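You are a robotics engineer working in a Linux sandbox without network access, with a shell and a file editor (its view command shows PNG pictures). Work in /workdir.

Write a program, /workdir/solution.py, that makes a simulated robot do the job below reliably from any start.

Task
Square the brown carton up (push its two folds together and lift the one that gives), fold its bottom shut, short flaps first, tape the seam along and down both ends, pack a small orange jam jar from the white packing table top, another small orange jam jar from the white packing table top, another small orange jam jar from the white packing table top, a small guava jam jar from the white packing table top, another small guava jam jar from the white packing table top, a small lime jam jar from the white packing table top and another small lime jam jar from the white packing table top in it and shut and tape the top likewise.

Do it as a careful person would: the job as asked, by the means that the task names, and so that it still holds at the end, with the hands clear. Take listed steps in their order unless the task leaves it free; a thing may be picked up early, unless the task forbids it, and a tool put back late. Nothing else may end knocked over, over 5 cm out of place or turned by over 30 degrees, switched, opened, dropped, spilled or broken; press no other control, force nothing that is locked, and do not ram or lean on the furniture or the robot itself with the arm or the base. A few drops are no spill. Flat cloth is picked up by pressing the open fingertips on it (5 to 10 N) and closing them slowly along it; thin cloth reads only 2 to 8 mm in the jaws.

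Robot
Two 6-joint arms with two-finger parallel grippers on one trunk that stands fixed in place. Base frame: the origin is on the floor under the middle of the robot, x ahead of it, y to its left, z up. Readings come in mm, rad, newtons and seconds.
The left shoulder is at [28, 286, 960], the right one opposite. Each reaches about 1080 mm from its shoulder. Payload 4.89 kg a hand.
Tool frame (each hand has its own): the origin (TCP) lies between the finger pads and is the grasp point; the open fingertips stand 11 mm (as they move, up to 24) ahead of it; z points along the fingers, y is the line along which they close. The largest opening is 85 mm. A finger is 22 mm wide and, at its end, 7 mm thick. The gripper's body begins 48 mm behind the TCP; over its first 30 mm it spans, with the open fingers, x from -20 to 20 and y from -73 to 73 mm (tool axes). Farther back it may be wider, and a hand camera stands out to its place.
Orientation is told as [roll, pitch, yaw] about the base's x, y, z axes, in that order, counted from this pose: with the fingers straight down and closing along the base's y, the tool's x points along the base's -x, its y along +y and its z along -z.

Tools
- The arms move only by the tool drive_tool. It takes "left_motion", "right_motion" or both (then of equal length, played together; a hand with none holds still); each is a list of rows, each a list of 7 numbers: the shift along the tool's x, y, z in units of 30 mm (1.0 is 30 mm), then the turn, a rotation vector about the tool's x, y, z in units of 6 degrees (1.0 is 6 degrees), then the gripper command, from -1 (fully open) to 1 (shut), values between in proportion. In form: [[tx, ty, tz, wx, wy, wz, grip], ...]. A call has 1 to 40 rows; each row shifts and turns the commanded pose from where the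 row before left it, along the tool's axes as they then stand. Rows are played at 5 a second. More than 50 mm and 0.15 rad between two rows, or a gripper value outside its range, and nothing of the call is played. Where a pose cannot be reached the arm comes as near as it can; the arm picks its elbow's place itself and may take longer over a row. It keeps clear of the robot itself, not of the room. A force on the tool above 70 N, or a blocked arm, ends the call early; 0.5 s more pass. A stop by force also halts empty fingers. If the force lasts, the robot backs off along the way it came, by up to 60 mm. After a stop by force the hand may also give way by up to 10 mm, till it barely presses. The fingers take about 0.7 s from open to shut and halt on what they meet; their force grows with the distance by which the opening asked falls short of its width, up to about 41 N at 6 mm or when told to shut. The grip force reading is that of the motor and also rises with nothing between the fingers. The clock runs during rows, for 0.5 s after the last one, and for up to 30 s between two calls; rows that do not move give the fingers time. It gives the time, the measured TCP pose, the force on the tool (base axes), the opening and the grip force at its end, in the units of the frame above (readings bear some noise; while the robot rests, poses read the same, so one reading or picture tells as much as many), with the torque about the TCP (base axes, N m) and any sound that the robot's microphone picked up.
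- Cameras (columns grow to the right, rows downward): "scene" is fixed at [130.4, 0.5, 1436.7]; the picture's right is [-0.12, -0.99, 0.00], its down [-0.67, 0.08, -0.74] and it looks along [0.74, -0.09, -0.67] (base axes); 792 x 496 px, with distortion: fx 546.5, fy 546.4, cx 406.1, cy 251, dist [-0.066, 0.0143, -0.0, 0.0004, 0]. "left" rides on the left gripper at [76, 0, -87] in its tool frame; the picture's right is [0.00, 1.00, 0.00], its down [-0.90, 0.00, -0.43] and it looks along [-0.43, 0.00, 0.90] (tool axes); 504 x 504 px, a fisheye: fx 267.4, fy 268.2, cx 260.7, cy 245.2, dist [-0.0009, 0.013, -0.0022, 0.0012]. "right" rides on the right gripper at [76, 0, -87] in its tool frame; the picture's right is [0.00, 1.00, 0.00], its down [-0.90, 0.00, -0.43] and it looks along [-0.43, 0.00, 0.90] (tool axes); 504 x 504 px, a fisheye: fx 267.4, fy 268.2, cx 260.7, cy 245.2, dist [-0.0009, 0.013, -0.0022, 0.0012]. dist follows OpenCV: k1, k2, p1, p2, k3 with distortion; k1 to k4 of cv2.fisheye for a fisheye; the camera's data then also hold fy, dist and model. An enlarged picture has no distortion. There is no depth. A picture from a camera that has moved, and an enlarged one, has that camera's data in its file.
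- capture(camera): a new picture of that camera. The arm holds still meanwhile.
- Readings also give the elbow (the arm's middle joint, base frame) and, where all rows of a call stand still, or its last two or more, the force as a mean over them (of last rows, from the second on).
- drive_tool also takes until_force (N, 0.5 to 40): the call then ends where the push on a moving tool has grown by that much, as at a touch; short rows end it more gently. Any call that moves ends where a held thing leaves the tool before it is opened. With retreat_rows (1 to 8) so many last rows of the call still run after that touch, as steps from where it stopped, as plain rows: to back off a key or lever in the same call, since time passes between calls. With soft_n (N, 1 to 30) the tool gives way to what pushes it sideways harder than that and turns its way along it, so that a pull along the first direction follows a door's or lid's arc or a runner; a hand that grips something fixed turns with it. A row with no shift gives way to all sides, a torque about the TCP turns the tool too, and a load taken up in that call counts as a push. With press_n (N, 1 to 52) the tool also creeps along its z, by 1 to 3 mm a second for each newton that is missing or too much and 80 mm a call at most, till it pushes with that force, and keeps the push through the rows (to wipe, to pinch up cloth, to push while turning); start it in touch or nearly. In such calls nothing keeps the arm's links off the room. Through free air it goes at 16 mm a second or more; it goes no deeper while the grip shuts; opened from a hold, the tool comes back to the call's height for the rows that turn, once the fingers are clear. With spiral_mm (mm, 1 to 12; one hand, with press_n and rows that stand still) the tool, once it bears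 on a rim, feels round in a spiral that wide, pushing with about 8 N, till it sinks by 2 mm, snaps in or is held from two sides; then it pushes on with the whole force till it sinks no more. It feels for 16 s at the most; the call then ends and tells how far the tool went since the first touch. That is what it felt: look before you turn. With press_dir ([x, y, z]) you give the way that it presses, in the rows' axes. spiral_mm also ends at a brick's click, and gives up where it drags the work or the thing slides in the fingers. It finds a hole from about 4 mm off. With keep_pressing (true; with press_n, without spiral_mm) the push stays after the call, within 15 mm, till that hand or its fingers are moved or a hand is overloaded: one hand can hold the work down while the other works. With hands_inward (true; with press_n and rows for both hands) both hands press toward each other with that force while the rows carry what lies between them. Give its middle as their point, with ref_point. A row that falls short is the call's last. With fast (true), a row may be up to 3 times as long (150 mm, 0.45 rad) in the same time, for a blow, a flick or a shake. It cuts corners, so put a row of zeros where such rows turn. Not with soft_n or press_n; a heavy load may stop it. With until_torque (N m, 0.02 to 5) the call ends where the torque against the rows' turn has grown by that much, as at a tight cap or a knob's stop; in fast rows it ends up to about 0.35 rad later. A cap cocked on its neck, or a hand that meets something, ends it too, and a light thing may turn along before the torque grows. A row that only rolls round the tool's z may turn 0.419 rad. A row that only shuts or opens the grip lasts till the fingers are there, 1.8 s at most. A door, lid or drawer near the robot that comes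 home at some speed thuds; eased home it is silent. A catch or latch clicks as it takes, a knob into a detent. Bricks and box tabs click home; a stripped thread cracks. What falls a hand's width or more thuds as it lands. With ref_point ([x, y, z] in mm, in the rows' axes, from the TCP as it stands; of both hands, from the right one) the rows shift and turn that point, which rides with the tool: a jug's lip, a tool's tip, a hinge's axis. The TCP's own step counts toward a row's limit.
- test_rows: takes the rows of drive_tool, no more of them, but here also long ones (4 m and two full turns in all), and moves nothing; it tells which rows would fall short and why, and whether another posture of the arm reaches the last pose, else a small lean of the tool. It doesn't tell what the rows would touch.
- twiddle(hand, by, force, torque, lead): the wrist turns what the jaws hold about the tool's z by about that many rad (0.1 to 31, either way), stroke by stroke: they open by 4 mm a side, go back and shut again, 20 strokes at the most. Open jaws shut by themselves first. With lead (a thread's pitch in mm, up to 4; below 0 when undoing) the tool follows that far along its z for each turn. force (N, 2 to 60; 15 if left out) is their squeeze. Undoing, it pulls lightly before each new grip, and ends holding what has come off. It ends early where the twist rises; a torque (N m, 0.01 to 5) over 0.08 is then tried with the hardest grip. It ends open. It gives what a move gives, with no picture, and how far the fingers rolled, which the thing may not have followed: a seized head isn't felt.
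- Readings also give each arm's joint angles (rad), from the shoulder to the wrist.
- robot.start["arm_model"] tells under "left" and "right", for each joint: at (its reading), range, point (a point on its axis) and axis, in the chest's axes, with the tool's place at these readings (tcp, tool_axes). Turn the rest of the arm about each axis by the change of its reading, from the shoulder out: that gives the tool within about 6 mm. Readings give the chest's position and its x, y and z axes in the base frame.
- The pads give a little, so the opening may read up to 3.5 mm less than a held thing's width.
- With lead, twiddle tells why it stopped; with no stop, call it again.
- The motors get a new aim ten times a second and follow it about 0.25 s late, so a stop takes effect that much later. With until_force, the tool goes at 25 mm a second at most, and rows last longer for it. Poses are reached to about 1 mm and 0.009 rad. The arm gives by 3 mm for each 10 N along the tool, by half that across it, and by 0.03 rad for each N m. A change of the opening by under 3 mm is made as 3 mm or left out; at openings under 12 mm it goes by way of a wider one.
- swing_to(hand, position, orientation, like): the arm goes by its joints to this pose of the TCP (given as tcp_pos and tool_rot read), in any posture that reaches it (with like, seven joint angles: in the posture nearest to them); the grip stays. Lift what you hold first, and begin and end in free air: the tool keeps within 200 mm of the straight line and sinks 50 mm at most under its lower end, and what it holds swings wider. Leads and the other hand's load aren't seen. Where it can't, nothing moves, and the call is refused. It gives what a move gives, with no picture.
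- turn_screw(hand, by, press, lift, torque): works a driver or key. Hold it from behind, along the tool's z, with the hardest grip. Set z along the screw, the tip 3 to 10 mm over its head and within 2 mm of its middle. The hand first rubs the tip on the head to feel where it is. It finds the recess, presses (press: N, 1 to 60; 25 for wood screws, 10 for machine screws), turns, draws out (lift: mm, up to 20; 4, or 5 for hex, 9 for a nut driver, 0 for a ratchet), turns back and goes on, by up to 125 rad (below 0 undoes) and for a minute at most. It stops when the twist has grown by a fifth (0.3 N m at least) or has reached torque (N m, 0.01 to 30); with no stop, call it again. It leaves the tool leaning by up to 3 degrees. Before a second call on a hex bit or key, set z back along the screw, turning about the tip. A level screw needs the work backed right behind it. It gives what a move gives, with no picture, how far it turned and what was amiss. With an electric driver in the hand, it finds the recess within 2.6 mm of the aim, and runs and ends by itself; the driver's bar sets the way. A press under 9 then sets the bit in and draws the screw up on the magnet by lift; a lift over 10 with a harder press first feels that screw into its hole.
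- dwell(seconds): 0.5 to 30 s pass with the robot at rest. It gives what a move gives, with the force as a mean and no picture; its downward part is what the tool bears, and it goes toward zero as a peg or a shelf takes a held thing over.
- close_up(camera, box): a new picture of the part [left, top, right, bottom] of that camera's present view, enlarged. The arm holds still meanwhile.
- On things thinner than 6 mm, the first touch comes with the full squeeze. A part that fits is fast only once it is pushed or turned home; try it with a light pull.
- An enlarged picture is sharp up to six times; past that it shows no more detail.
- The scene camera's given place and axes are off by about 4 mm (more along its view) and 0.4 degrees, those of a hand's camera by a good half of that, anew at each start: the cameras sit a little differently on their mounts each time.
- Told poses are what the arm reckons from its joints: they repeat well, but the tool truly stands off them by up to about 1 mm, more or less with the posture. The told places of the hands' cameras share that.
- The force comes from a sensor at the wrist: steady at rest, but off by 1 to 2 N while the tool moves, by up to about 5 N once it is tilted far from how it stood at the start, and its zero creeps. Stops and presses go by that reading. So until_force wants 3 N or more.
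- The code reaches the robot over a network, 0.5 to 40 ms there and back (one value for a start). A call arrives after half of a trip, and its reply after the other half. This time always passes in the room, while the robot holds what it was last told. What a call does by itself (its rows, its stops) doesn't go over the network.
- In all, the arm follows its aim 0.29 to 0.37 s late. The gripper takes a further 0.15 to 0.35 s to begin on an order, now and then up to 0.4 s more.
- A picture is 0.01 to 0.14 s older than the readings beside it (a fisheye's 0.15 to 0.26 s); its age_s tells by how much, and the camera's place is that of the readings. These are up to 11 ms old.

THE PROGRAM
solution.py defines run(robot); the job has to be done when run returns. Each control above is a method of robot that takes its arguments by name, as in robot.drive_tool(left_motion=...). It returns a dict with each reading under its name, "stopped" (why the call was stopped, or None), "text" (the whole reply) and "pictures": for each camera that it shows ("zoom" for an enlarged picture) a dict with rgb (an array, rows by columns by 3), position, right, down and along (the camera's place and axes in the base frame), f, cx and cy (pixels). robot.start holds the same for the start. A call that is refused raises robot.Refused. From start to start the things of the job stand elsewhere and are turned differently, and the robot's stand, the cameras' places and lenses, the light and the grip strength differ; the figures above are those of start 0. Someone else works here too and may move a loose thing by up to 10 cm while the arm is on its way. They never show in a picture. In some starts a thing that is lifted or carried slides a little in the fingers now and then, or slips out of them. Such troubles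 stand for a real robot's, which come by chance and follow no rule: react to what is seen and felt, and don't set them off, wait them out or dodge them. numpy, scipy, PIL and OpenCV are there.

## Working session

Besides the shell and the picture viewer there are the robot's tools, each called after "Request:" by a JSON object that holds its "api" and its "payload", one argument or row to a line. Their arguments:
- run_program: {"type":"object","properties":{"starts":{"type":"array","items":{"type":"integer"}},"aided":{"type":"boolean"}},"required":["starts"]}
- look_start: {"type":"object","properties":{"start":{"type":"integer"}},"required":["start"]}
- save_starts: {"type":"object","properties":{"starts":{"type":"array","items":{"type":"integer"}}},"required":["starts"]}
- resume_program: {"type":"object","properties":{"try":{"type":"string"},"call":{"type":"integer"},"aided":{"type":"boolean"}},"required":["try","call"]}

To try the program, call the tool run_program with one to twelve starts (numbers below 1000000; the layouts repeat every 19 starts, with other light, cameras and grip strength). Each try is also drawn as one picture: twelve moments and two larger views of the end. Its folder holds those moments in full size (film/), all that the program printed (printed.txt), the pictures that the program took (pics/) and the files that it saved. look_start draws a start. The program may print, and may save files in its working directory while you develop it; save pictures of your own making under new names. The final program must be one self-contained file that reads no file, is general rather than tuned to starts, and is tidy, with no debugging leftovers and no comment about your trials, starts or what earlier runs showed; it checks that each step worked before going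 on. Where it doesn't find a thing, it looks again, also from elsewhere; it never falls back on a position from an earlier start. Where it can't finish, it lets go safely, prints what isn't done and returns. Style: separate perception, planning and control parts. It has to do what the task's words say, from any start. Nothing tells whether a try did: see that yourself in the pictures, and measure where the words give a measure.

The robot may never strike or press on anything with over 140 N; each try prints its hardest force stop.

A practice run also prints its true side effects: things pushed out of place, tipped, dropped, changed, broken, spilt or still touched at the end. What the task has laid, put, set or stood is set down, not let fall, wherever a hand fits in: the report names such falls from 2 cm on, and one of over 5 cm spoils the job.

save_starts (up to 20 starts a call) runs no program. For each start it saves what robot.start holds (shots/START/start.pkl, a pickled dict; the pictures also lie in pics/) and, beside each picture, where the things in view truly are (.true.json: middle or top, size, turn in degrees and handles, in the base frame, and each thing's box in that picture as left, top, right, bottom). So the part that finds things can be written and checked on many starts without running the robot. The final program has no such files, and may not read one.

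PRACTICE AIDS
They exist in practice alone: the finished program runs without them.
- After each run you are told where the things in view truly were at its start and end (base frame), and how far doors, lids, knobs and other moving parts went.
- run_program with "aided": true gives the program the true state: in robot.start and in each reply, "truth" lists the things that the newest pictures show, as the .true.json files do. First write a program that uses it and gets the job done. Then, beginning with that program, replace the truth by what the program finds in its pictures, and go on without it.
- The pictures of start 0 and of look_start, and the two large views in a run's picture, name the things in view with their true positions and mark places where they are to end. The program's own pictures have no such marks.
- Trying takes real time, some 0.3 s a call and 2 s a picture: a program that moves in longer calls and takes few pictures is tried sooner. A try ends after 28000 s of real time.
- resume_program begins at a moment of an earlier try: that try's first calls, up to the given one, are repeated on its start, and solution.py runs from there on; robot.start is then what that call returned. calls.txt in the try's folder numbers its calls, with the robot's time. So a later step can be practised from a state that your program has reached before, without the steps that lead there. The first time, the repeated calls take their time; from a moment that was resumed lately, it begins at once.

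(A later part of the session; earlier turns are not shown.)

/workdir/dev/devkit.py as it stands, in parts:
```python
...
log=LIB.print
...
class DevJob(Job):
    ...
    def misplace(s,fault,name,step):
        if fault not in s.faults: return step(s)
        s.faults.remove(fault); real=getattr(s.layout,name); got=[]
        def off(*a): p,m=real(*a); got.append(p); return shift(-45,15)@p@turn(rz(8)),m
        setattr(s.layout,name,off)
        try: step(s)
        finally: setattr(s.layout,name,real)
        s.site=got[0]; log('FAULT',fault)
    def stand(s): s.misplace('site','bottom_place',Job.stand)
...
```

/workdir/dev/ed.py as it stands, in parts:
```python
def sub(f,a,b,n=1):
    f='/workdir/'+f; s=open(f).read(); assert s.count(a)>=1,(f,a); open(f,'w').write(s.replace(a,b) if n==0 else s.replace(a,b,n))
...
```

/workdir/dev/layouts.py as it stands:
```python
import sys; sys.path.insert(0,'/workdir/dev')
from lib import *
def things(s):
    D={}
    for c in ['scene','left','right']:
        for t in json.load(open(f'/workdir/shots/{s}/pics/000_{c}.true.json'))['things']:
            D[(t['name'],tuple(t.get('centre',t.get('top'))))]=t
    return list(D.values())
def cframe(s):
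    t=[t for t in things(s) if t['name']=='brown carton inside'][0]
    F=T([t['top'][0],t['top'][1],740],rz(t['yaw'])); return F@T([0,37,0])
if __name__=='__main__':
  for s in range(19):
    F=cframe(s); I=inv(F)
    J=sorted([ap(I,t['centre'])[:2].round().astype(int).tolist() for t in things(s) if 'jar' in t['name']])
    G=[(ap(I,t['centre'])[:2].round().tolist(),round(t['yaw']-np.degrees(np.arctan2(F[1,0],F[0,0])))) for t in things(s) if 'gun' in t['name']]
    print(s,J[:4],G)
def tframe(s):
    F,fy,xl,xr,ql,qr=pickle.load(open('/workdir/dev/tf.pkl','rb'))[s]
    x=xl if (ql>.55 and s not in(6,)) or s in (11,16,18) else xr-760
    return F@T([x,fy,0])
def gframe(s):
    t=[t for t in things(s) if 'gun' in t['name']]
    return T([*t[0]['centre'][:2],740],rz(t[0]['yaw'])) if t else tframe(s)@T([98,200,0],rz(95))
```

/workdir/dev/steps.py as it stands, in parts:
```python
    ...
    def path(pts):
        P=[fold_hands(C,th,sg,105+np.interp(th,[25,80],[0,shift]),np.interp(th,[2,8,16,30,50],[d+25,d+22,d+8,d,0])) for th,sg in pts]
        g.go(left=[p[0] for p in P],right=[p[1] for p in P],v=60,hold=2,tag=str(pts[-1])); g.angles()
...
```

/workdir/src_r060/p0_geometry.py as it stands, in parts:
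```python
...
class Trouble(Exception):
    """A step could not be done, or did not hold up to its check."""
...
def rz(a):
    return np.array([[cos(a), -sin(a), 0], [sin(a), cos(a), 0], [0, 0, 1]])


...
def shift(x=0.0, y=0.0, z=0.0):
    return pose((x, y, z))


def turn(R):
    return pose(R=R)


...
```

```bash
cd /workdir && cat src/p4_plans.py
```

```text
# ----------------------------------------------------------------------------
# Planning: the motions of each step, each in several variants
# ----------------------------------------------------------------------------

def raised(poses, height):
    return {h: shift(z=height) @ M for h, M in poses.items()}


def together(waypoints):
    return {h: [w[h] for w in waypoints] for h in waypoints[0]}


def slide_plans(flat, goal):
    """Both hands press on the flat carton and slide it; flat lies under its lower long wall."""
    for y, right, spins in itertools.product((0, -30, 35, 75), (170, 120), ((0, 0), (0, 180), (180, 180))):
        def at(frame, z):
            return {h: frame @ pose((x, y, z + top + tip_length(60)), DOWN @ rz(spin))
                    for h, x, top, spin in zip(HANDS, (-55, right), (9, 12), spins)}

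        plan = Plan(dict.fromkeys(HANDS, 60), ('table', 'carton')).add('start', at(flat, 90))
        plan.add('lower', at(flat, 8)).add('press', at(flat, -3), speed=25, rest=1)
        plan.add('slide', at(goal, -3), speed=60, spin=15)
        yield plan.add('leave', at(goal, 70))


OVERBEND, STANDING_CORNER = 141.0, 89.0
FOLD_FINGERS = np.array([(x, y, 45) for x in (-LONG / 2 - 27, LONG / 2 + WIDE + 27) for y in (-32, -16, 0, 16, 32)])


def square_shift(corner):
    """How far the carton is slid to the right while it opens, so that the left hand has room."""
    return np.interp(corner, [25, 80], [0, 115])


def fold_tips(flat, corner, slope, push, spins):
    """Fingertip edges on both folds, with the carton's corner at this angle and its lower wall at this slope."""
    along, normal = vec(cos(corner - slope), 0, sin(corner - slope)), vec(-sin(corner - slope), 0, cos(corner - slope))
    foot = vec(LONG / 2 + square_shift(corner), 0, CARD + np.interp(slope, [0, 10], [0, 3]))
    lean = np.interp(corner, [35, 95], [0, 30])
    left = foot + LONG * vec(-cos(slope), 0, sin(slope)) + CARD * normal + lean / 3 * along
    left[2] = max(left[2] - np.interp(corner, [35, 60], [5.5, 0]), 1.5 + 2 * FINGER * sin(lean))
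    right = foot + WIDE * along - CARD * normal
    right[2] = max(1.5, right[2] - np.interp(corner, [15, 60], [6, 16]))
    right[0] += 16 * np.tan(np.radians(max(corner - slope - 90, 0))) - push
    return {'left': flat @ pose(left, ry(-lean)) @ pose((-FINGER, 0, tip_length(30)), DOWN @ rz(spins[0])),
            'right': flat @ pose(right) @ pose((FINGER, 0, tip_length(30)), DOWN @ rz(spins[1]))}


def square_plan(place, corner, spins, slack=0.0):
    """Push the folds together, lift the right one, and bend on past square so that the carton stays open."""
    def at(corner, slope=0):
        push = np.interp(corner, [2, 8, 16, 30, 50], [slack + 25, slack + 22, slack + 8, slack, 0])
        return fold_tips(flat, corner, slope, push, spins)

    def moved(poses, left, right):
        return {h: pose(flat[:3, :3] @ d) @ poses[h] for h, d in zip(HANDS, (left, right))}

    first = 2 if corner < 12 else corner
    flat = place @ shift(-square_shift(first))
    on = fold_tips(flat, first, 0, 0, spins)
    beside = moved(on, (-5, 0, 0), (5, 0, 0))
    slopes = np.linspace(0, OVERBEND - 95, 8)
    plan = Plan(dict.fromkeys(HANDS, 30), ('table', 'carton'), spins=spins, on=on['right'], end=flat @ shift(square_shift(90)))
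    plan.add('start', raised(beside, 80)).add('lower', raised(beside, 60)).add('lower', raised(beside, 3), guard=8)
    plan.add('beside', beside, speed=25).add('beside', {'left': on['left']}, speed=25)
    if first == 2:
        plan.add('touch', {'right': fold_tips(flat, 2, 0, 18, spins)['right']}, speed=12, until_force=6)
        plan.add('push', {'right': at(2)['right']}, speed=25)
        plan.add('push', together([at(c) for c in (5, 8, 12, 16)]), speed=60, rest=2)
    plan.add('open', together([at(c) for c in range(20, 96, 5) if c > first]), speed=60, rest=1)
    plan.add('bend', together([at(95 + s, s) for s in slopes[1:]]), speed=60, rest=8)
    plan.add('bend', together([at(95 + s, s) for s in slopes[-2::-1]]), speed=60)
    clear = moved(at(95), (-20, 0, 10), (40, 0, 0))
    plan.add('leave', clear, speed=40)
    return plan.add('leave', moved(clear, (-25, 0, 60), (0, 0, 50)))


def square_plans(place, corner=2):
    return (square_plan(place, corner, (0, s)) for s in (0, 180))


def stand_way(lying, place):
    """The poses that the carton's middle passes as it is stood on its top flaps."""
    way = [blend(lying, place @ pose((0, 0, FLAP_END), rx(-90)), s) for s in np.linspace(0, 1, 10)]
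    for M in way:
        M[2, 3] = np.abs(M[2, :3]) @ (OUTSIDE[0], FLAP_END, OUTSIDE[1]) + 10
    return way


def stand_plans(lying, place, corner=85.0):
    """The left hand pinches the left bottom flap and stands the carton on its top flaps."""
    way = stand_way(lying, place)
    way = [M @ pose((-FLAPS['near'][1], 0, 0), ry(90 - c)) for M, c in zip(way, np.linspace(corner, STANDING_CORNER, len(way)))]
    for pitch, side in itertools.product((55, 40, 28), (-1, 1)):
        grip = aim_tool((0, -92, -15), (0, sin(pitch), -cos(pitch)), (0, -side, 0))
        first, last = shift(z=lying[2, 3] - way[0][2, 3]) @ way[0] @ grip, shift(z=-10) @ way[-1] @ grip
        plan = Plan({'left': 50}, ('carton',)).add('start', {'left': first @ shift(z=-120)})
        plan.add('reach', {'left': first @ shift(z=-60)}).add('reach', {'left': first}, guard=8)
        plan.add('turn', {'left': [M @ grip for M in way]}, speed=100, spin=35)
        plan.add('set', {'left': last}, speed=20, until_force=6)
        yield plan.add('leave', {'left': last @ shift(z=-80)})


def flap_tip(frame, angle, radius, lean, clear=0.0, side=0.0, gap=0.0, spin=0, pad=False):
    """Tool pose that holds a flap at this angle from outside; frame is its hinge and the hand leans outward.

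    The push comes from the edge of the fingertips or, with pad, from the pad of the outer finger."""
    half = 3.5 if pad else FINGER
    along, normal = vec(sin(angle), 0, cos(angle)), vec(-cos(angle), 0, sin(angle))
    across, finger = vec(cos(lean), 0, sin(lean)), vec(-sin(lean), 0, cos(lean))
    if angle + lean >= 0:
        tip = radius * along + (CARD / 2 + clear + half * abs(normal @ across)) * normal
    else:
        tip = 72 * along - (72 - radius) * finger - (CARD / 2 + clear + half) * across
    tip = tip + (0, side, 0) + (gap / 2 + half) * pad * across
    return frame @ pose(tip, ry(-lean)) @ pose((0, 0, tip_length(gap)), DOWN @ rz(spin))


def sweep(opened, last):
    """The angles that a flap passes from where it stands."""
    first = -opened - 12 if opened else 0
    return np.linspace(first, last, int((last - first) / 10) + 2)


def short_flap_plans(top, opened):
    """Both hands fold the short flaps; the right one, wide open, then holds them both down.

    It keeps well to the right, as the empty carton slides toward it when the left flap is pushed."""
    for right_lean, (turned, left_lean), (mine, other, side, spin) in itertools.product(
            (25, 5), ((0, 15), (180, 15), (0, 0), (180, 0)), (('near', 'far', -30, -90), ('far', 'near', 30, 90))):
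        def right(angle, lean=None, clear=0):
            lean = np.interp(angle, [10, 60], [right_lean, 25]) if lean is None else lean
            radius = np.interp(angle, [50, 90], [55, 60.5])
            return flap_tip(hinge(top, mine), angle, radius, lean, clear, side, 85, spin, pad=True)

        def left(angle, clear=0):
            radius, lean = np.interp(angle, [40, 90], [53, 47]), np.interp(angle, [0, 90], [left_lean, 40])
            return flap_tip(hinge(top, other), angle, radius, lean, clear, spin=turned)

        angles = sweep(opened, 100)
        clear = 8 if opened else 22
        outside = {'left': left(angles[0], clear), 'right': right(angles[0], clear=clear)}
        plan = Plan({'left': 0, 'right': 85}, ('carton', 'hand'))
        plan.add('start', {h: M @ shift(z=-65) for h, M in outside.items()}).add('lower', outside, guard=8)
        plan.add('fold', {'left': [left(a) for a in angles], 'right': [right(a) for a in angles]}, speed=50, rest=1)
        plan.add('bridge', {'right': [right(97, a) for a in (15, 7, 0)] + [shift(z=-8) @ right(97, 0)]}, speed=50, rest=1)
        plan.add('leave', {'left': [left(70), left(70) @ shift(z=-70)]}, speed=120)
        yield plan.add('release', {'right': shift(z=90) @ right(97, 0)}, speed=120)


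def long_flap_plan(hand, top, opened, radii, leans, **tool):
    angles = sweep(opened, 90)

    def at(angle, clear=0):
        radius = np.interp(angle, [-20, 0, 30, 90], [55 if opened else radii[0], *radii])
        return flap_tip(hinge(top, hand), angle, radius, np.interp(angle, [0, 90], leans), clear, **tool)

    outside = at(angles[0], 8 if opened else 22)
    plan = Plan({hand: tool.get('gap', 0)}, ('carton', 'hand')).add('start', {hand: outside @ shift(z=-65)})
    plan.add('lower', {hand: outside}, guard=8)
    return plan.add('fold', {hand: [at(a) for a in angles]}, speed=40, rest=1), at(90)


def left_flap_plans(top, opened):
    """The left hand folds the left long flap, from its middle, and stays on it until it is relieved."""
    for leans in ((20, 45), (12, 41), (5, 37)):
        plan, shut = long_flap_plan('left', top, opened, (67, 61, 48), leans)
        plan.add('press', {'left': shift(z=-8) @ shut}, speed=30, rest=1)
        yield plan.add('leave', {'left': [shift(z=10) @ shut, shift(z=20) @ shut @ shift(z=-70)]}, speed=100)


def two_tips(top, first, second, lean):
    """Tool pose with the fingertips' lower corners at two points, leaning to the right of their line."""
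    first, second = vec(*first), vec(*second)
    along = unit(second - first)
    aside = unit(np.cross(along, UP))
    up = np.cross(aside, along)
    z, x = -(cos(lean) * up + sin(lean) * aside), cos(lean) * aside - sin(lean) * up
    gap = np.linalg.norm(second - first) - 7
    return top @ aim_tool((first + second) / 2 - FINGER * x - tip_length(gap) * z, z, x)


def right_flap_plans(top, opened):
    """The right hand folds the right long flap and holds both long flaps, with a fingertip on each.

    Once the tape has joined them, it goes aside to the right flap's edge, out of the gun's way."""
    surface = LID - HINGE
    for leans, aside in (((15, 45), 50), ((5, 25), 40), ((-8, 10), 33)):
        def across(first, second, y=14, away=0, x=42, lean=45):
            return {'right': two_tips(top, (x, y - away, surface + first), (x + 50, -14 - away, surface + second), lean)}

        def edge(z, away=0):
            return {'right': two_tips(top, (-28, -56 - away, surface + z), (28, -56 - away, surface + z), aside)}

        plan, shut = long_flap_plan('right', top, opened, (67, 62, 57), leans, side=-50, gap=50)
        plan.add('hold', together([across(7, 0, -12, x=25, lean=min(45, aside)), across(7, 0), across(-5, -5)]),
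                 speed=40, spin=20, rest=2)
        plan.add('aside', across(6, 6), speed=40).add('aside', together([across(10, 10, away=65), edge(12, 8)]), speed=100)
        plan.add('aside', together([edge(4), edge(-5)]), speed=30, rest=1)
        yield plan.add('leave', {'right': [edge(12)['right'], edge(20)['right'] @ shift(z=-70)]}, speed=80)


def seam_point(s):
    """The roller's middle and the carton's normal, s mm along the seam from the near wall's upper edge."""
    edge, rim = vec(-LONG / 2 - CARD, -CARD / 2), vec(-LONG / 2, LID - HINGE)
    marks = np.cumsum([ROLLER_RADIUS * np.radians(25), np.linalg.norm(rim - edge), ROLLER_RADIUS * np.radians(65)])
    angle = np.interp(s, [0, *marks], [0, 25, 25, 90])
    normal = vec(-cos(angle), sin(angle))
    point = edge + (rim - edge) * np.interp(s, marks[:2], [0, 1]) + (max(s - marks[2], 0), min(s, 0))
    return point + ROLLER_RADIUS * normal, normal


SEAM_TOP = 27.1                       # where the flat part of the seam begins


def roller_give(tilt, normal):
    """How far the roller yields for each newton that pushes it along normal; most of it is a turn of the wrist."""
    soft, normal = vec(cos(tilt + 10), sin(tilt + 10)), vec(*normal)
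    return 0.3 * normal + 1.6 * soft * (soft @ normal)


def gun_pose(top, grip, centre, tilt, normal=(0, 0), push=0.0):
    """Tool pose that pushes the roller at centre (x, z) against normal; the gun's nose leads by tilt."""
    x, z = vec(*centre) - push * roller_give(tilt, normal)
    R = ry(-tilt) @ np.c_[[0, 0, -1], [-1, 0, 0], [0, 1, 0]]
    return top @ pose(vec(x, 0, z) - R @ GUN_ROLLER, R) @ grip


ROLLER_PUSHES = {'on': (0, (-1, 0), 5.0), 'top': (-33, (0, 1), 7.0), 'round': (-48, (1, 0), 5.5)}   # tilt, normal, newtons
CUT_TILTS = (-44, -40, -36, -32)


def tape_plan(top, grip):
    """The left hand rolls the tape up the near wall, along the seam and down the far wall, and cuts it."""
    first, flat, last = (push for _, _, push in ROLLER_PUSHES.values())

    def along(s, push=None):
        centre, normal = seam_point(s)
        push = np.interp(s, [10, 28], [first, flat]) if push is None else push
        return gun_pose(top, grip, centre, np.interp(s, [-25, 10, 40, 150, 240], [0, -25, -35, -35, -42]), normal, push)

    def wall(z, push=last, tilt=-48):
        return gun_pose(top, grip, (LONG / 2 + CARD + ROLLER_RADIUS, z), tilt, (1, 0), push)

    plan = Plan({'left': 22}, ('carton', 'hand'), {'left': carried(grip, GUN_PARTS)})
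    plan.add('start', {'left': pose(top[:3, :3] @ (15, 45, 75)) @ along(-33, -6)})
    plan.add('back', {'left': pose(top[:3, :3] @ (-8, 0, 55)) @ along(-33, -6)}, speed=100, rest=2)
    plan.add('near', {'left': along(-33, -6)}, rest=2).add('on', {'left': along(-33)}, speed=20, rest=2)
    plan.add('up', {'left': [along(s) for s in (-26, -20, -14, -8, *np.arange(-4, 29, 2.5))]}, speed=35, spin=15)
    plan.add('top', {'left': along(34)}, speed=20, spin=15, rest=2).add('join', {'left': along(48)}, speed=20, rest=1)
    plan.add('along', {'left': [along(s) for s in np.linspace(60, SEAM_TOP + LONG, 8)]}, speed=40, spin=15, rest=1)
    plan.add('over', {'left': [gun_pose(top, grip, c, -42) for c in ((123, 24), (132, 12))] + [wall(-8, -5, -44)]}, speed=40, rest=2)
    plan.add('round', {'left': wall(-8)}, speed=20, rest=2).add('down', {'left': wall(-52)}, speed=22, rest=1)
    for tilt in CUT_TILTS:
        plan.add(f'cut {tilt}', {'left': wall(-52, tilt=tilt)}, speed=40, spin=15, rest=1)
    away = pose(top[:3, :3] @ (22, 0, 0)) @ wall(-52, tilt=-38)
    return plan.add('leave', {'left': away}, speed=30).add('leave', {'left': shift(z=90) @ away}, speed=100)


def gun_plan(gun):
    """Straight down onto the gun's handle, and up with it."""
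    at = gun @ GUN_GRIP
    plan = Plan({'left': 55}, ('gun',)).add('start', {'left': at @ shift(z=-90)})
    plan.add('reach', {'left': at @ shift(z=-50)}).add('reach', {'left': at}, until_force=8)
    return plan.add('lift', {'left': shift(z=110) @ at}, speed=100)


def drag_plans(gun, goal):
    """The left hand pinches the hub of the roll and drags the gun along the table."""
    for lean, spin in itertools.product((0, 12, -12, 24, -24), range(0, 360, 30)):
        tips = pose(GUN_HUB + 4 * abs(sin(lean)) * UP, rz(spin) @ ry(lean)) @ pose((-7 * np.sign(lean), 0, tip_length(30)), DOWN)
        plan = Plan({'left': 44}, ('gun',)).add('start', {'left': gun @ tips @ shift(z=-80)})
        plan.add('reach', {'left': gun @ tips @ shift(z=-15)}, guard=8).add('reach', {'left': gun @ tips}, speed=15)
        plan.add('drag', {'left': [blend(gun, goal, s) @ tips for s in np.linspace(0.2, 1, 5)]}, speed=50, spin=20)
        yield plan.add('leave', {'left': goal @ tips @ shift(z=-80)})


class Carry:
    """One lift of the carton whose bottom is shut; start and goal lie on the table under its middle.

    It is tipped from one pitch to another: 0 is bottom up, a quarter turn either way is on end, a half turn is upright."""

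    def __init__(self, start, goal, pitches):
        self.start, self.goal, self.pitches = start, goal, pitches

    def middle(self, s, clear=0.0):
        """The frame of the carton's middle, not tipped, and its pitch, at this share of the way."""
        pitch = np.interp(s, [0, 1], self.pitches)
        return blend(self.start, self.goal, s) @ shift(z=clear - (BOX_OUTLINE @ ry(pitch)[2]).min()), pitch

    def swept(self):
        middles = [self.middle(s, 12) for s in np.linspace(0.1, 1, 7)]
        return np.vstack([apply(M @ turn(ry(pitch)), BOX_OUTLINE) for M, pitch in middles])

    def plans(self, hand):
        """One hand's part: the carton is held by its long walls, between the fingertips of both hands."""
        normal = vec(0, 1 if hand == 'left' else -1, 0)
        first, last, way = self.middle(0), self.middle(1), [self.middle(s, 12) for s in np.linspace(0, 1, 10)]
        for (lean, spin), offset in itertools.product(((50, 0), (35, 180), (65, 0), (50, 180), (65, 180), (80, 0)),
                                                      (0, -15, 15, -30, 30, -45, 45)):
            z, x = -(sin(lean) * normal + cos(lean) * UP), sin(lean) * UP - cos(lean) * normal
            tool = aim_tool(OUTSIDE[1] * normal - FINGER * x - tip_length(50) * z, z, x) @ turn(rz(spin))

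            def at(middle, push, clear=0):
                frame, pitch = middle
                return {hand: frame @ pose(clear * UP - push * normal, ry(offset + pitch - np.mean(self.pitches))) @ tool}

            plan = Plan({hand: 50}, ('carton',)).add('start', at(first, -45, 50))
            plan.add('reach', at(first, -14), speed=120).add('squeeze', at(first, 2), speed=20, rest=2)
            plan.add('carry', together([at(middle, 2) for middle in way]), speed=80, spin=25)
            plan.add('set', at(last, 2), speed=20, rest=1).add('leave', at(last, -20), speed=40)
            yield plan.add('leave', at(last, -45, 50))


SPREAD, SPREAD_REST = 100.0, 52.0     # how far the top flaps are bent outward, and about where they then stay
SPREAD_PAIRS = (('near', 'far'), ('left', 'right'))


def spread_plans(top, pair):
    """Both hands bend two facing flaps outward, so that the hand has room inside the carton."""
    for flaps, leans, spins in itertools.product((pair, pair[::-1]), ((20, 20), (5, 25), (25, 5)),
                                                 itertools.product((0, 180), repeat=2)):
        def at(angle, clear=0):
            tips = {}
            for h, flap, lean, spin in zip(HANDS, flaps, leans, spins):
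                along, normal = vec(-sin(angle), 0, cos(angle)), vec(cos(angle), 0, sin(angle))
                corner = 42 * along + (CARD / 2 + clear) * normal
                tips[h] = hinge(top, flap) @ pose(corner, ry(-lean)) @ pose((FINGER, 0, tip_length(0)), DOWN @ rz(spin))
            return tips

        plan = Plan(dict.fromkeys(HANDS, 0), ('carton',)).add('start', raised(at(0, 22), 55)).add('lower', at(0, 22), guard=8)
        plan.add('bend', together([at(a) for a in np.linspace(0, SPREAD, 10)]), speed=50, rest=8)
        yield plan.add('leave', together([at(70), at(45), raised(at(35), 55)]), speed=80)


JAR_GRIP = JAR_HEIGHT + 4             # height of the grasp point over a jar's foot
JAR_UPRIGHT = pose((0, 0, JAR_GRIP), DOWN)
JAR_LEANS = (0, 15, -15, 30, -30, 45, -45)
RIGHTING, RELAYING = (45, 55, 35), (90, 70, 110, 130)     # leans on a lying jar: it can then be stood up, or only laid elsewhere


def pick_plan(foot, grip, backward=False):
    """The right hand takes the jar whose foot has this frame, and lifts it straight up or backward, from under a flap."""
    at = foot @ grip
    plan = Plan({'right': 64}, ('table',), {'right': jar_parts(grip)} if backward else {}, grip=grip, backward=backward)
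    plan.add('start', {'right': at @ shift(z=-70)})
    plan.add('reach', {'right': at @ shift(z=-32)}, speed=100).add('reach', {'right': at}, until_force=10)
    way = [shift(z=12) @ at, shift(z=25) @ at @ shift(z=-85)] if backward else [shift(z=75) @ at]
    return plan.add('lift', {'right': way}, speed=100)


def pick_plans(place, leans, first=0, backward=False):
    """Take a standing jar by its lid and shoulder; the hand leans about its closing line, which is turned from first."""
    for lean, angle in itertools.product(leans, sorted(range(-180, 180, 15), key=abs)):
        depth = np.interp(abs(lean), [0, 40], [0, 16])
        yield pick_plan(shift(*place), pose((0, 0, JAR_GRIP - depth), rz(first + angle) @ ry(lean) @ DOWN), backward)


def lying_pick_plans(foot, leans):
    """Take a lying jar by its sides; the hand leans so far from the jar's axis, beyond its lid."""
    for lean, spin in itertools.product(leans, (0, 180)):
        yield pick_plan(foot, pose((-6, 0, 28), ry(-lean) @ DOWN @ rz(spin)))


def jar_parts(grip):
    return carried(grip, [((0, 0, 21), (0, 0, 31), 24)])


def put_plans(feet, grip, height, touch):
    """Lower the held jar from this height until its foot has one of these frames."""
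    for foot in feet:
        at = foot @ grip
        plan = Plan({'right': 49}, touch, {'right': jar_parts(grip)}, at=at, foot=foot).add('start', {'right': shift(z=height) @ at})
        plan.add('lower', {'right': shift(z=min(height, 90)) @ at}, speed=100)
        plan.add('set', {'right': shift(z=-8) @ at}, until_force=4)
        yield plan.add('leave', {'right': [at @ shift(z=-30), shift(z=height - 30) @ at @ shift(z=-30)]}, speed=100)


def pack_plans(top, slot, grip=JAR_UPRIGHT):
    """Lower an upright jar into its place in the open carton."""
    x, y, angle = slot
    floor = -2 * HINGE + CARD / 2 - CARD * (abs(x) < LONG / 2 - 70)
    inward = -np.sign(y if angle == 0 else x) or 1
    first = -90 * inward if angle == 0 else 90 + 90 * inward
    return put_plans([top @ pose((x, y, floor), rz(a)) for a in (first, first + 180)], grip, 165, ('carton', 'table'))


def look_plans(hand, target, source, now, distance):
    """Poses from which the hand's camera sees target, about from the direction of source; the nearest to now first."""
    toward = np.degrees(np.arctan2(source[1] - target[1], source[0] - target[0])) + (-15 if hand == 'left' else 15)
    found = []
    for rise, aside, roll, farther in itertools.product((60, 72, 50, 85), (0, 25, -25, 50, -50), range(0, 360, 45), (0, 70)):
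        back = rz(toward + aside) @ vec(cos(rise), 0, sin(rise))
        tool = aim_tool(target + (distance + farther) * back, -back, UP) @ pose(R=rz(roll)) @ shift(*-CAMERA_AT)
        turned = np.degrees(np.linalg.norm(rotvec(now[:3, :3].T @ tool[:3, :3])))
        found.append((abs(rise - 60) + abs(aside) / 2 + farther / 4 + turned / 5, tool))
    return [Plan({hand: 85}).add('start', {hand: tool}) for _, tool in sorted(found, key=lambda f: f[0])]


def feel_plans(hand, spots):
    """Touch the table lightly with the fingertips, at one of these spots."""
    for spot, spin in itertools.product(spots, range(0, 360, 45)):
        tip = pose(spot + tip_length(30) * UP, rz(spin) @ DOWN)
        plan = Plan({hand: 30}, ('table',)).add('start', {hand: shift(z=90) @ tip})
        plan.add('lower', {hand: shift(z=25) @ tip}, speed=100)
        plan.add('touch', {hand: shift(z=-25) @ tip}, speed=15, until_force=4)
        yield plan.add('leave', {hand: shift(z=90) @ tip}, speed=100)
```

```bash
cd /workdir && cat dev/devkit.py
```

```text
"""dev helpers on top of the final parts (exec'd after them)"""
import sys,os,pickle,glob,json,builtins
sys.path.insert(0,'/workdir/dev')
import layouts as LY, lib as LIB
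np.set_printoptions(precision=1,suppress=True,linewidth=200)
log=LIB.print
def rundir(r): return f'/workdir/runs/{r}' if type(r)==str else glob.glob(f'/workdir/runs/{r:03d}_*')[0]
def truth_room(s):
    R=[d for d in sorted(glob.glob(f'/workdir/runs/*_start{s}/steps.pkl')) if d.split('/')[3]>'047']; st=None
    if R: H=pickle.load(open(R[-1],'rb')); st=H[min(H)]
    F=st['hands'][2] if st else LY.tframe(s); I=inv(F); room=Room(I@shift(0,0,960)); T=LY.things(s)
    L=[t for t in T if t['name']=='carton leaflet']
    c=apply(I,L[0]['centre']) if L else vec(430,450,0)
    jars={}
    for t in T:
        if 'jar' in t['name']: jars[tuple(t['centre'])]=(t['name'].split()[1],apply(I,t['centre'])*(1,1,0))
    jars=list(jars.values()); gun=I@LY.gframe(s); flat=I@LY.cframe(s)
    room.leaflet=st['things']['leaflet'] if st else shift(c[0],c[1]-96)
    room.solids=dict(table=table_solids(),around=surroundings(),leaflet=leaflet_solids(room.leaflet),gun=gun_solids(gun),jars=jar_solids([p for _,p in jars]))
    return F,room,gun,flat,jars
def why(room,plan,place=None,others=None):
    """which check binds"""
    out={}; J={}
    for h,P in plan.frames.items():
        q,b=room.arms[h].joints(P if place is None else place@P); J[h]=q; out[h[0]+' reach']=-b.max()-5
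        e,r=room.arms[h].capsules(q,plan.gaps[h],plan.held.get(h,())); A=room.arms[h]
        out[h[0]+' self']=A.own_margin(q,e,r).min()
        lim=np.minimum(q-A.LIMITS[:,0],A.LIMITS[:,1]-q).min(0); out[h[0]+f' lim{lim.argmin()+1}']=250*(lim.min()-.04)-.01; out[h[0]+' q5']=250*(q[:,4].min()-.25)-.01
        if np.abs(np.diff(q,axis=0)).max(initial=0)>2: out[h[0]+' jump']=-500
        S=room.solids
        for n in S:
            room.solids={n:S[n]}; out[h[0]+' '+n]=room.margins({h:q},plan.gaps,plan.held,plan.touch).min()+.01
        room.solids=S
    if len(J)==2:
        S=room.solids; room.solids={}; out['pair']=room.margins(J,plan.gaps,plan.held).min()+.02; room.solids=S
    k=min(out,key=out.get); return f'{k} {out[k]:.0f}'
class Dev(Hands):
    def __init__(s,robot,n=0):
        Hands.__init__(s,robot); s.n=n; s.truth=robot.start.get('truth'); s.tag=''; s.hist={}; s.mem={}
    def call(s,c,**k):
        r=Hands.call(s,c,**k); s.n+=1
        if 'truth' in r: s.truth=r['truth']
        return r
    def say(s):
        r=s.reply
        log(f"[{s.n}] t={r['time']:.0f} {s.tag}",*[f"{h[0].upper()} p{s.pose(h)[:3,3]} f{s.force(h)} g{s.gap(h):.1f}" for h in HANDS],*[LIB.short(l) for l in r['text'].split('\n') if not l.startswith(('time','chest','left_','right_','left joints','right joints'))]); s.tag=''
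        s.hist[s.n]=(dict(s.command),dict(s.opening),s.frame,dict(s.mem)); pickle.dump(s.hist,open('state2.pkl','wb'))
    def drive(s,*a,**k):
        try: return Hands.drive(s,*a,**k)
        finally: s.say()
    def grip(s,*a,**k): Hands.grip(s,*a,**k); s.tag='grip'; s.say()
    def play(s,plan,*names):
        t=False
        for name,paths,pace in plan.strokes[1:]:
            if name in names or not names: s.tag=name; t=s.move(paths,**pace)
        return t
    def resume(s,run,n):
        H=pickle.load(open(glob.glob(f'/workdir/runs/{run:03d}_*')[0]+'/state2.pkl','rb')); s.hist={k:v for k,v in H.items() if k<=n}
        c,o,s.frame,m=s.hist[max(s.hist)]; s.command,s.opening,s.mem=dict(c),dict(o),dict(m); s.n=n
    def zoom(s,start,p,rad):
        c=pickle.load(open(f'/workdir/shots/{start}/start.pkl','rb'))['pictures']['scene']; pb=apply(s.frame,p); uv=LIB.project(c,pb); k=rad*c['f']/np.linalg.norm(pb-c['position']); kx=k*1.6
        s.call('close_up',camera='scene',box=[int(max(0,uv[0]-kx)),int(max(0,uv[1]-k)),int(min(792,uv[0]+kx)),int(min(496,uv[1]+k))]); s.angles()
    F=property(lambda s:s.frame); body=LIB.Rig.body; angles=LIB.Rig.angles; show=LIB.Rig.show
    def thing(s,name): return [t for t in s.truth if t['name']==name]
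    def place(s):
        t=s.thing('brown carton')[0]; c=apply(inv(s.frame),t['centre']); return c,t['yaw']-heading(s.frame),t['tilt']
    def end(s): s.call('close_up',camera='left',box=[240,470,270,500])
def draw(view,pieces,ok=None,scale=2,crop=None,gain=1.2,im=None):
    if im is None: im=cv2.resize(np.clip(view.rgb*gain,0,255).astype(np.uint8),None,fx=scale,fy=scale,interpolation=cv2.INTER_CUBIC)
    uv=(view.project(pieces.mean(1))+.5)*scale-.5
    for i,p in enumerate(uv):
        if ok is not None and np.isnan(ok[i]): continue
        cv2.circle(im,tuple(np.round(p*16).astype(int).clip(-99999,99999).tolist()),22,(0,255,255) if ok is None else (0,255,0) if ok[i] else (255,0,255),-1,cv2.LINE_AA,4)
    if crop: im=im[crop[1]*scale:crop[3]*scale,crop[0]*scale:crop[2]*scale]
    return im
def sheet(ims,cols,out='/workdir/view/m.png',width=None):
    from PIL import Image
    if width: ims=[cv2.resize(i,(width,int(i.shape[0]*width/i.shape[1])),interpolation=cv2.INTER_AREA) for i in ims]
    h=max(i.shape[0] for i in ims); w=max(i.shape[1] for i in ims); rows=-(-len(ims)//cols); M=np.zeros((rows*h,cols*w,3),np.uint8)
    for k,i in enumerate(ims): M[k//cols*h:k//cols*h+i.shape[0],k%cols*w:k%cols*w+i.shape[1]]=i
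    Image.fromarray(M).save(out)
# ---- full-job development: logs errors against the truth, saves views and step states
import time as _time
class DevScene(Scene):
    def view(s,camera,picture=None):
        v=Scene.view(s,camera); g=s.hands
        for t in g.truth or []: s.T[t['name'] if 'jar' not in t['name'] else (t['name'],tuple(t['centre']))]=t
        p=picture or g.last['pictures'][camera]; k=len(glob.glob('v_*.npz'))+s.first
        v.id=k; np.savez_compressed(f'v_{k:03d}.npz',meta=np.array(dict(cam=camera,call=g.n,frame=g.frame,white=s.whites[camera],mount=s.mounts[camera],p={a:b for a,b in p.items() if a!='rgb'},truth=g.truth,carton=s.carton and dataclasses.asdict(s.carton),gun=s.gun,jars=s.jars,leaflet=s.leaflet,tools={h:g.pose(h) for h in HANDS}),object),rgb=p['rgb'],hidden=v.kinds==HIDDEN)
        return v
    def see_carton(s,views,guesses,loose,least):
        c,sure=find_carton(views,guesses,loose); expected=guesses[0]
        if sure>=least: s.update(carton=c)
        pickle.dump((dataclasses.asdict(expected),loose,[v.id for v in views],s.T),open(f'c_{views[-1].id:03d}.pkl','wb'))
        log(f'   carton v{views[-1].id} q{sure:.2f}',numbers(c.place),'moved',numbers(inv(expected.place)@c.place),f'c{c.corner:.1f}',vec(*c.upper),'|',carton_error(c,s.T,s.hands.frame)); s.T={}
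        return sure>=least
    def see_loose_jar(s,view,near,reach):
        f=Scene.see_loose_jar(s,view,near,reach); log(f'   loose v{view.id}',None if f is None else (f[:3,3],f[:3,2])); return f
    def survey(s,views,loose):
        d=Scene.survey(s,views,loose); I=inv(s.hands.frame)
        log('   survey',d,'frame',s.hands.frame[:3,3],f'{heading(s.hands.frame):.1f}','leaflet',numbers(s.leaflet),'flat',numbers(s.carton.place),carton_error(s.carton,s.T,s.hands.frame),'gun',s.gun_error())
        return d
    def calibrate(s,views,doubts):
        r=Scene.calibrate(s,views,doubts); log('   mounts',*[f'{c} {M[:3,3]} {np.round(np.degrees(rotvec(M[:3,:3]))*100)}' for c,M in s.mounts.items()]); return r
    def carton_stayed(s,views):
        c,sure=fit_carton(views,s.carton,(1,2,2,2,2)); r=Scene.carton_stayed(s,views); log(f'   stayed v{views[-1].id} {r} q{sure:.2f} d{apart(c.place,s.carton.place):.1f}'); return r
    def find_table(s,views):
        f,sure=find_table(views); log(f'   table q{sure:.2f}',numbers(s.hands.frame@f))
        if sure>=SURE: s.reframe(f,views)
        return sure>=SURE
    def gun_error(s):
        t=s.T.get('red tape gun'); return t and numbers(inv(pose(t['centre'],rz(t['yaw'])))@s.hands.frame@s.gun)
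    def see_gun(s,views,*a):
        r=Scene.see_gun(s,views,*a); log(f'   gun v{views[-1].id}',r,*([] if s.gun is None else [numbers(s.gun),'err',s.gun_error()])); return r
    def see_jars(s,views):
        n=len(s.jars); old=[p for _,p in s.jars]; seen=Scene.see_jars(s,views); J=[(t['name'].split()[1],apply(inv(s.hands.frame),t['centre'])) for t in s.hands.truth or [] if 'jar' in t['name']]+[(t['name'].split()[1],apply(inv(s.hands.frame),t['centre'])) for k,t in s.T.items() if type(k)==tuple]
        e=[min([np.linalg.norm((p-q)[:2]) for kk,q in J if kk==k],default=-1) for k,p in seen]
        if len(s.jars)!=n or max(e,default=0)>4 or len(views)==1 and s.verbose: log(f'   jars v{views[-1].id} {n}->{len(s.jars)} seen',' '.join(f'{k[0]}{x:.0f}' for (k,_),x in zip(seen,e)))
        return seen
def carton_error(c,T,frame):
    W={k:apply(inv(c.middle),apply(inv(frame),T[n]['centre'])) for k,n in dict(f='brown carton',b='brown carton back wall',l='brown carton left wall',r='brown carton right wall').items() if n in T}
    M=[apply(inv(c.middle),f[:3,3]) for f,_ in c.panels()[::3]]; E=[min((m-w for m in M),key=np.linalg.norm) for w in W.values()]
    A=' '.join(f"{''.join(w[0] for w in n.split()[2:])}={t['now']:.0f}" for n,t in sorted((n,t) for n,t in T.items() if 'now' in t) if min(abs(t['now']),abs(t['now']-90))>1.5)
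    return f'err {np.mean(E,0) if E else None} max {max(map(np.linalg.norm,E),default=0):.1f} {A}'
class DevHands(Dev):
    moved=HANDS; faults=[]
    def play(s,plan,*names):
        def fault(k,h,poses):
            s.faults.remove(k); log('FAULT',k); s.move({h:poses},speed=60); s.grip({h:64},3); s.drop(h)
        if names==('lift',) and 'right' in s.held and 'lie' in s.faults: fault('lie','right',[shift(z=15)@s.aim('right'),shift(z=15)@s.aim('right')@turn(ry(-50))])
        if names==('lift',) and 'left' in s.held and 'gun' in s.faults: fault('gun','left',[shift(z=22)@s.aim('left')@turn(rz(12))])
        if names==('turn','set') and 'flap' in s.faults: fault('flap','left',[p['left'] for n,p,_ in plan.strokes if n=='turn'][0][:3])
        return Dev.play(s,plan,*names)
    def call(s,c,**k):
        s.last=Dev.call(s,c,**k)
        if c=='test_rows' and 'short' in s.last['text']: log('   TEST',s.last['text'][:200])
        if c=='drive_tool': s.moved=[h for h in HANDS if h+'_motion' in k]
        return s.last
    def say(s):
        r=s.reply; extra=[LIB.short(l) for l in r['text'].split('\n') if not l.startswith(('time','chest','left_','right_')) and 'joints allow' not in l]
        I=lambda v:','.join(f'{x:.0f}' for x in v)
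        line=f"[{s.n}] {s.tag} "+' '.join(f"{h[0].upper()} {I(s.pose(h)[:3,3])} f{I(s.force(h))} g{s.gap(h):.0f}" for h in HANDS if h in s.moved or np.linalg.norm(s.force(h))>7)+' '+' '.join(extra); s.tag=''
        log(line)
class DevJob(Job):
    def __init__(s,robot,resume=None,faults=''):
        Job.__init__(s,DevHands(robot)); s.faults=s.hands.faults=faults.split(','); s.done=0; s.states={}; s.holder=None
        s.scene.__class__=DevScene; s.scene.T={}; s.scene.first=0; s.scene.verbose=True
        choose=s.mover.choose
        def logged(plans,what,busy=False):
            p=choose(plans,what,busy); log('   plan',what,why(s.room,p)); return p
        s.mover.choose=logged
        if resume:
            H=pickle.load(open(rundir(resume[0])+'/steps.pkl','rb')); s.states={k:v for k,v in H.items() if k<=resume[1]}; st=H[resume[1]]; g=s.hands
            g.n=resume[1]; g.command,g.opening,g.frame=st['hands']; s.room.place_robot(g.chest()); s.scene.whites=st['whites']; s.scene.mounts=st.get('mounts',s.scene.mounts); s.done=st['done']-('more' not in st and st['done']>=5); s.scene.first=st['first']
            s.scene.update(**{**st['things'],'carton':Carton(**st['things']['carton'])}); s.site=s.scene.carton.place; s.__dict__.update(st.get('more',{}))
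    def report(s,e):
        import traceback
        log('RETRY',str(e)[:110],[f'{f.name}:{f.lineno}' for f in traceback.extract_tb(e.__traceback__)[1:] if 'src' in f.filename][:4]); s.scene.view('scene')
    def misplace(s,fault,name,step):
        if fault not in s.faults: return step(s)
        s.faults.remove(fault); real=getattr(s.layout,name); got=[]
        def off(*a): p,m=real(*a); got.append(p); return shift(-45,15)@p@turn(rz(8)),m
        setattr(s.layout,name,off)
        try: step(s)
        finally: setattr(s.layout,name,real)
        s.site=got[0]; log('FAULT',fault)
    def stand(s): s.misplace('site','bottom_place',Job.stand)
    def turn_over(s): s.misplace('site2','top_place',Job.turn_over)
    def close(s):
        if 'wall' in s.faults:
            s.faults.remove('wall'); s.gun_home=s.scene.gun; c=s.scene.carton.place; s.find_gun()
            s.drag_gun(c@pose((20,OUTSIDE[1]+42.5+5,0))); log('FAULT wall')
        return Job.close(s)
    def lay_tape(s,*a):
        if 'hold' in s.faults: s.faults.remove('hold'); log('FAULT hold'); raise Trouble('injected')
        r=Job.lay_tape(s,*a); log('   sounded',r)
        if 'strip' in s.faults: s.faults.remove('strip'); return False
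        return r
    def measure_gun(s):
        g=s.grip; r=Job.measure_gun(s); d=inv(g)@s.grip; log('   gun in hand',r,d[:3,3],np.degrees(rotvec(d[:3,:3]))); return r
    def save(s):
        g,c=s.hands,s.scene
        s.states[g.n]=dict(hands=(dict(g.command),dict(g.opening),g.frame),whites=c.whites,mounts=c.mounts,done=s.done,first=c.first+len(glob.glob('v_*.npz')),more=dict(gun_home=s.gun_home,site=s.site),things=dict(leaflet=c.leaflet,gun=c.gun,jars=list(c.jars),carton=dataclasses.asdict(c.carton)))
        pickle.dump(s.states,open('steps.pkl','wb'))
    def go(s,until=99):
        import traceback
        try:
            for name,step in s.steps()[s.done:until]:
                log(f'== {s.done} {name} @call {s.hands.n} t={s.hands.reply["time"]:.0f}'); s.persist(step); s.done+=1; s.save()
            log(f'== END {s.done} @call {s.hands.n}')
        except Trouble as e: log('TROUBLE',str(e)[:150],[f'{f.name}:{f.lineno}' for f in traceback.extract_tb(e.__traceback__)[1:] if 'src' in f.filename]); s.scene.view('scene')
        except Exception: log('CRASH',traceback.format_exc()[-900:])
        s.hands.end()
def load_view(run,k,frame=None):
    Z=np.load(rundir(run)+f'/v_{k:03d}.npz',allow_pickle=True); m=Z['meta'].item()
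    v=View(m['cam'],{**m['p'],'rgb':Z['rgb']},m['frame'] if frame is None else frame,m['white']).changed(mount=m.get('mount',np.eye(4))); v.kinds[Z['hidden']]=HIDDEN; v.meta=m; v.id=k; return v

def run_views(d,calibrated=True):
    """all views of a run folder in its last frame, with its last mounts"""
    H=pickle.load(open(d+'/steps.pkl','rb')); st=H[max(H)]; V=[]
    for f in sorted(glob.glob(d+'/v_*.npz')):
        Z=np.load(f,allow_pickle=True); m=Z['meta'].item(); v=View(m['cam'],{**m['p'],'rgb':Z['rgb']},st['hands'][2],m['white'])
        if calibrated and 'mounts' in st: v=v.changed(mount=st['mounts'][m['cam']])
        v.kinds[Z['hidden']]=HIDDEN; v.meta=m; v.id=int(f[-7:-4]); V.append(v)
    return V,st
CAPS=['b0','b1','upper','elb','fore','w1','w2','w3','knuck','cam','box','f1','f2','h0','h1','h2']
def where(room,plan,name,place=None):
    out=[]; names=[plan.strokes[0][0]]+[n for n,p,_ in plan.strokes[1:] for _ in range(max(map(len,p.values())))]
    for h,P in plan.frames.items():
        A=room.arms[h]; q,b=A.joints(P if place is None else place@P); e,r=A.capsules(q,plan.gaps[h],plan.held.get(h,())); r=r+room.padding(r)
        pts=e[:,:,:1]+room.ALONG*(e[:,:,1:]-e[:,:,:1])
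        for i,s in enumerate(room.solids[name]):
            d=(s.distance(pts).min(-1)-r)[:,4:]; k=np.unravel_index(d.argmin(),d.shape); out.append((d.min(),f'{h[0]} {name}{i} {names[k[0]]}:{k[0]} {CAPS[k[1]+4]} {d.min():.0f}'))
    return min(out)[1]

_fj,_st,_fl=find_jar_in_hand,shows_tape,fit_lid
def find_jar_in_hand(view,tool,grip):
    g,q=_fj(view,tool,grip); d=inv(grip)@g; log(f'   jar in hand v{getattr(view,"id",0)} q{q:.2f}',d[:3,3],np.degrees(rotvec(d[:3,:3]))); return g,q
def shows_jar(view,foot):
    p,q=lid_scores(view,foot[:2]-16,foot[:2]+16,foot[2]); log(f'   lid v{view.id} {q.max():.2f}',(p[np.unravel_index(q.argmax(),q.shape)]-foot)[:2]); return q.max()>.72
def shows_tape(views,top):
    r=_st(views,top); log(f'   tape v{views[-1].id}',r,' '.join('-' if np.isnan(c) else f'{c*100:.0f}' for c in tape_contrast(views,top))); return r

def room_of(run,k):
    m=load_view(run,k).meta; room=Room(inv(m['frame'])@shift(0,0,960)); sc=Scene.__new__(Scene); sc.room=room
    sc.update(leaflet=m['leaflet'],gun=m['gun'],jars=m['jars'],carton=Carton(**m['carton'])); return room,sc,m
def pair_why(room,plan,q,place=None):
    (h,)=plan.gaps; A=room.arms; P=plan.frames[h]; a,ra=A[h].capsules(A[h].joints(P if place is None else place@P)[0],plan.gaps[h],plan.held.get(h,())); b,rb=A[OTHER[h]].capsules(q[None],85)
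    d=segment_gap(a[:,:,None,0],a[:,:,None,1],b[:,None,:,0],b[:,None,:,1])-(ra+room.padding(ra))[:,None]-rb-room.padding(rb); k=np.unravel_index(d.argmin(),d.shape)
    return f'{d.min():.0f}@{k[0]}:{CAPS[k[1]]}/{CAPS[k[2]]}'

class PicRun:
    """views of an unaided run, from its pics/ folder (hand poses from the cameras' data)"""
    def __init__(s,run):
        s.d=rundir(run); s.files=sorted(glob.glob(s.d+'/pics/*.png')); s.start=int(s.d.split('start')[-1])
        s.whites={f.split('_')[-1][:-4]:white_tint(s.pic(f)) for f in s.files if '/000_' in f}
    def pic(s,f):
        p=json.load(open(f[:-4]+'.json')); p['rgb']=cv2.imread(f)[...,::-1].copy(); return p
    def tool(s,f):
        p=json.load(open(f[:-4]+'.json')); C=pose(p['position'],np.c_[p['right'],p['down'],p['along']])
        return C@inv(pose((76,0,-87),np.c_[[0,1,0],unit([-.9,0,-.43]),unit([-.43,0,.9])]))
    def ids(s): return [(int(os.path.basename(f)[:3]),f.split('_')[-1][:-4]) for f in s.files]
    def view(s,k,frame,cam=None,gap=85,mount=np.eye(4)):
        f=[f for f in s.files if os.path.basename(f).startswith(f'{k:03d}_{cam or ""}')][0]; cam=f.split('_')[-1][:-4]
        v=View(cam,s.pic(f),frame,s.whites[cam]).changed(mount=mount); room=Room(inv(frame)@shift(0,0,960)); v=v.without(boxes=[(room.chest@BEAM_AT,BEAM_HALF+3)])
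        for h,arm in room.arms.items():
            g=[g for g in s.files if g.endswith(h+'.png') and abs(int(os.path.basename(g)[:3])-k)<=1]
            if not g: continue
            ends,radii=arm.capsules(arm.joints([inv(frame)@s.tool(g[-1])])[0],gap); parts=[8,11,12] if h==cam else slice(None)
            v=v.without(zip(ends[0,parts],radii[parts]+(4 if h==cam else 8)))
        v.id=k; return v
```

```bash
cd /workdir && python - <<'E'
import sys; sys.path.insert(0,'dev')
from ed import *
sub('dev/devkit.py',"return shift(-45,15)@p@turn(rz(8)),m","return (shift(-45,15)@p@turn(rz(8)) if fault!='askew' else shift(14,-14)@p@turn(rz(-4))),m")
sub('dev/devkit.py',"def stand(s): s.misplace('site','bottom_place',Job.stand)","""def stand(s): s.misplace('askew' if 'askew' in s.faults else 'site','bottom_place',Job.stand)
    def feel_flap(s,hand,least):
        if least==4 and 'jam' in s.faults: s.faults.remove('jam'); log('FAULT jam'); raise Trouble('injected')
        Job.feel_flap(s,hand,least)""")
E
F=askew,jam ./go 4; cat solution.py; grep -n "def apart" -A6 src/p0_geometry.py
```

```text
import sys; sys.path.insert(0,'/workdir/dev')
from final import *
def run(robot): DevJob(robot,faults='askew,jam').go(4)
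```

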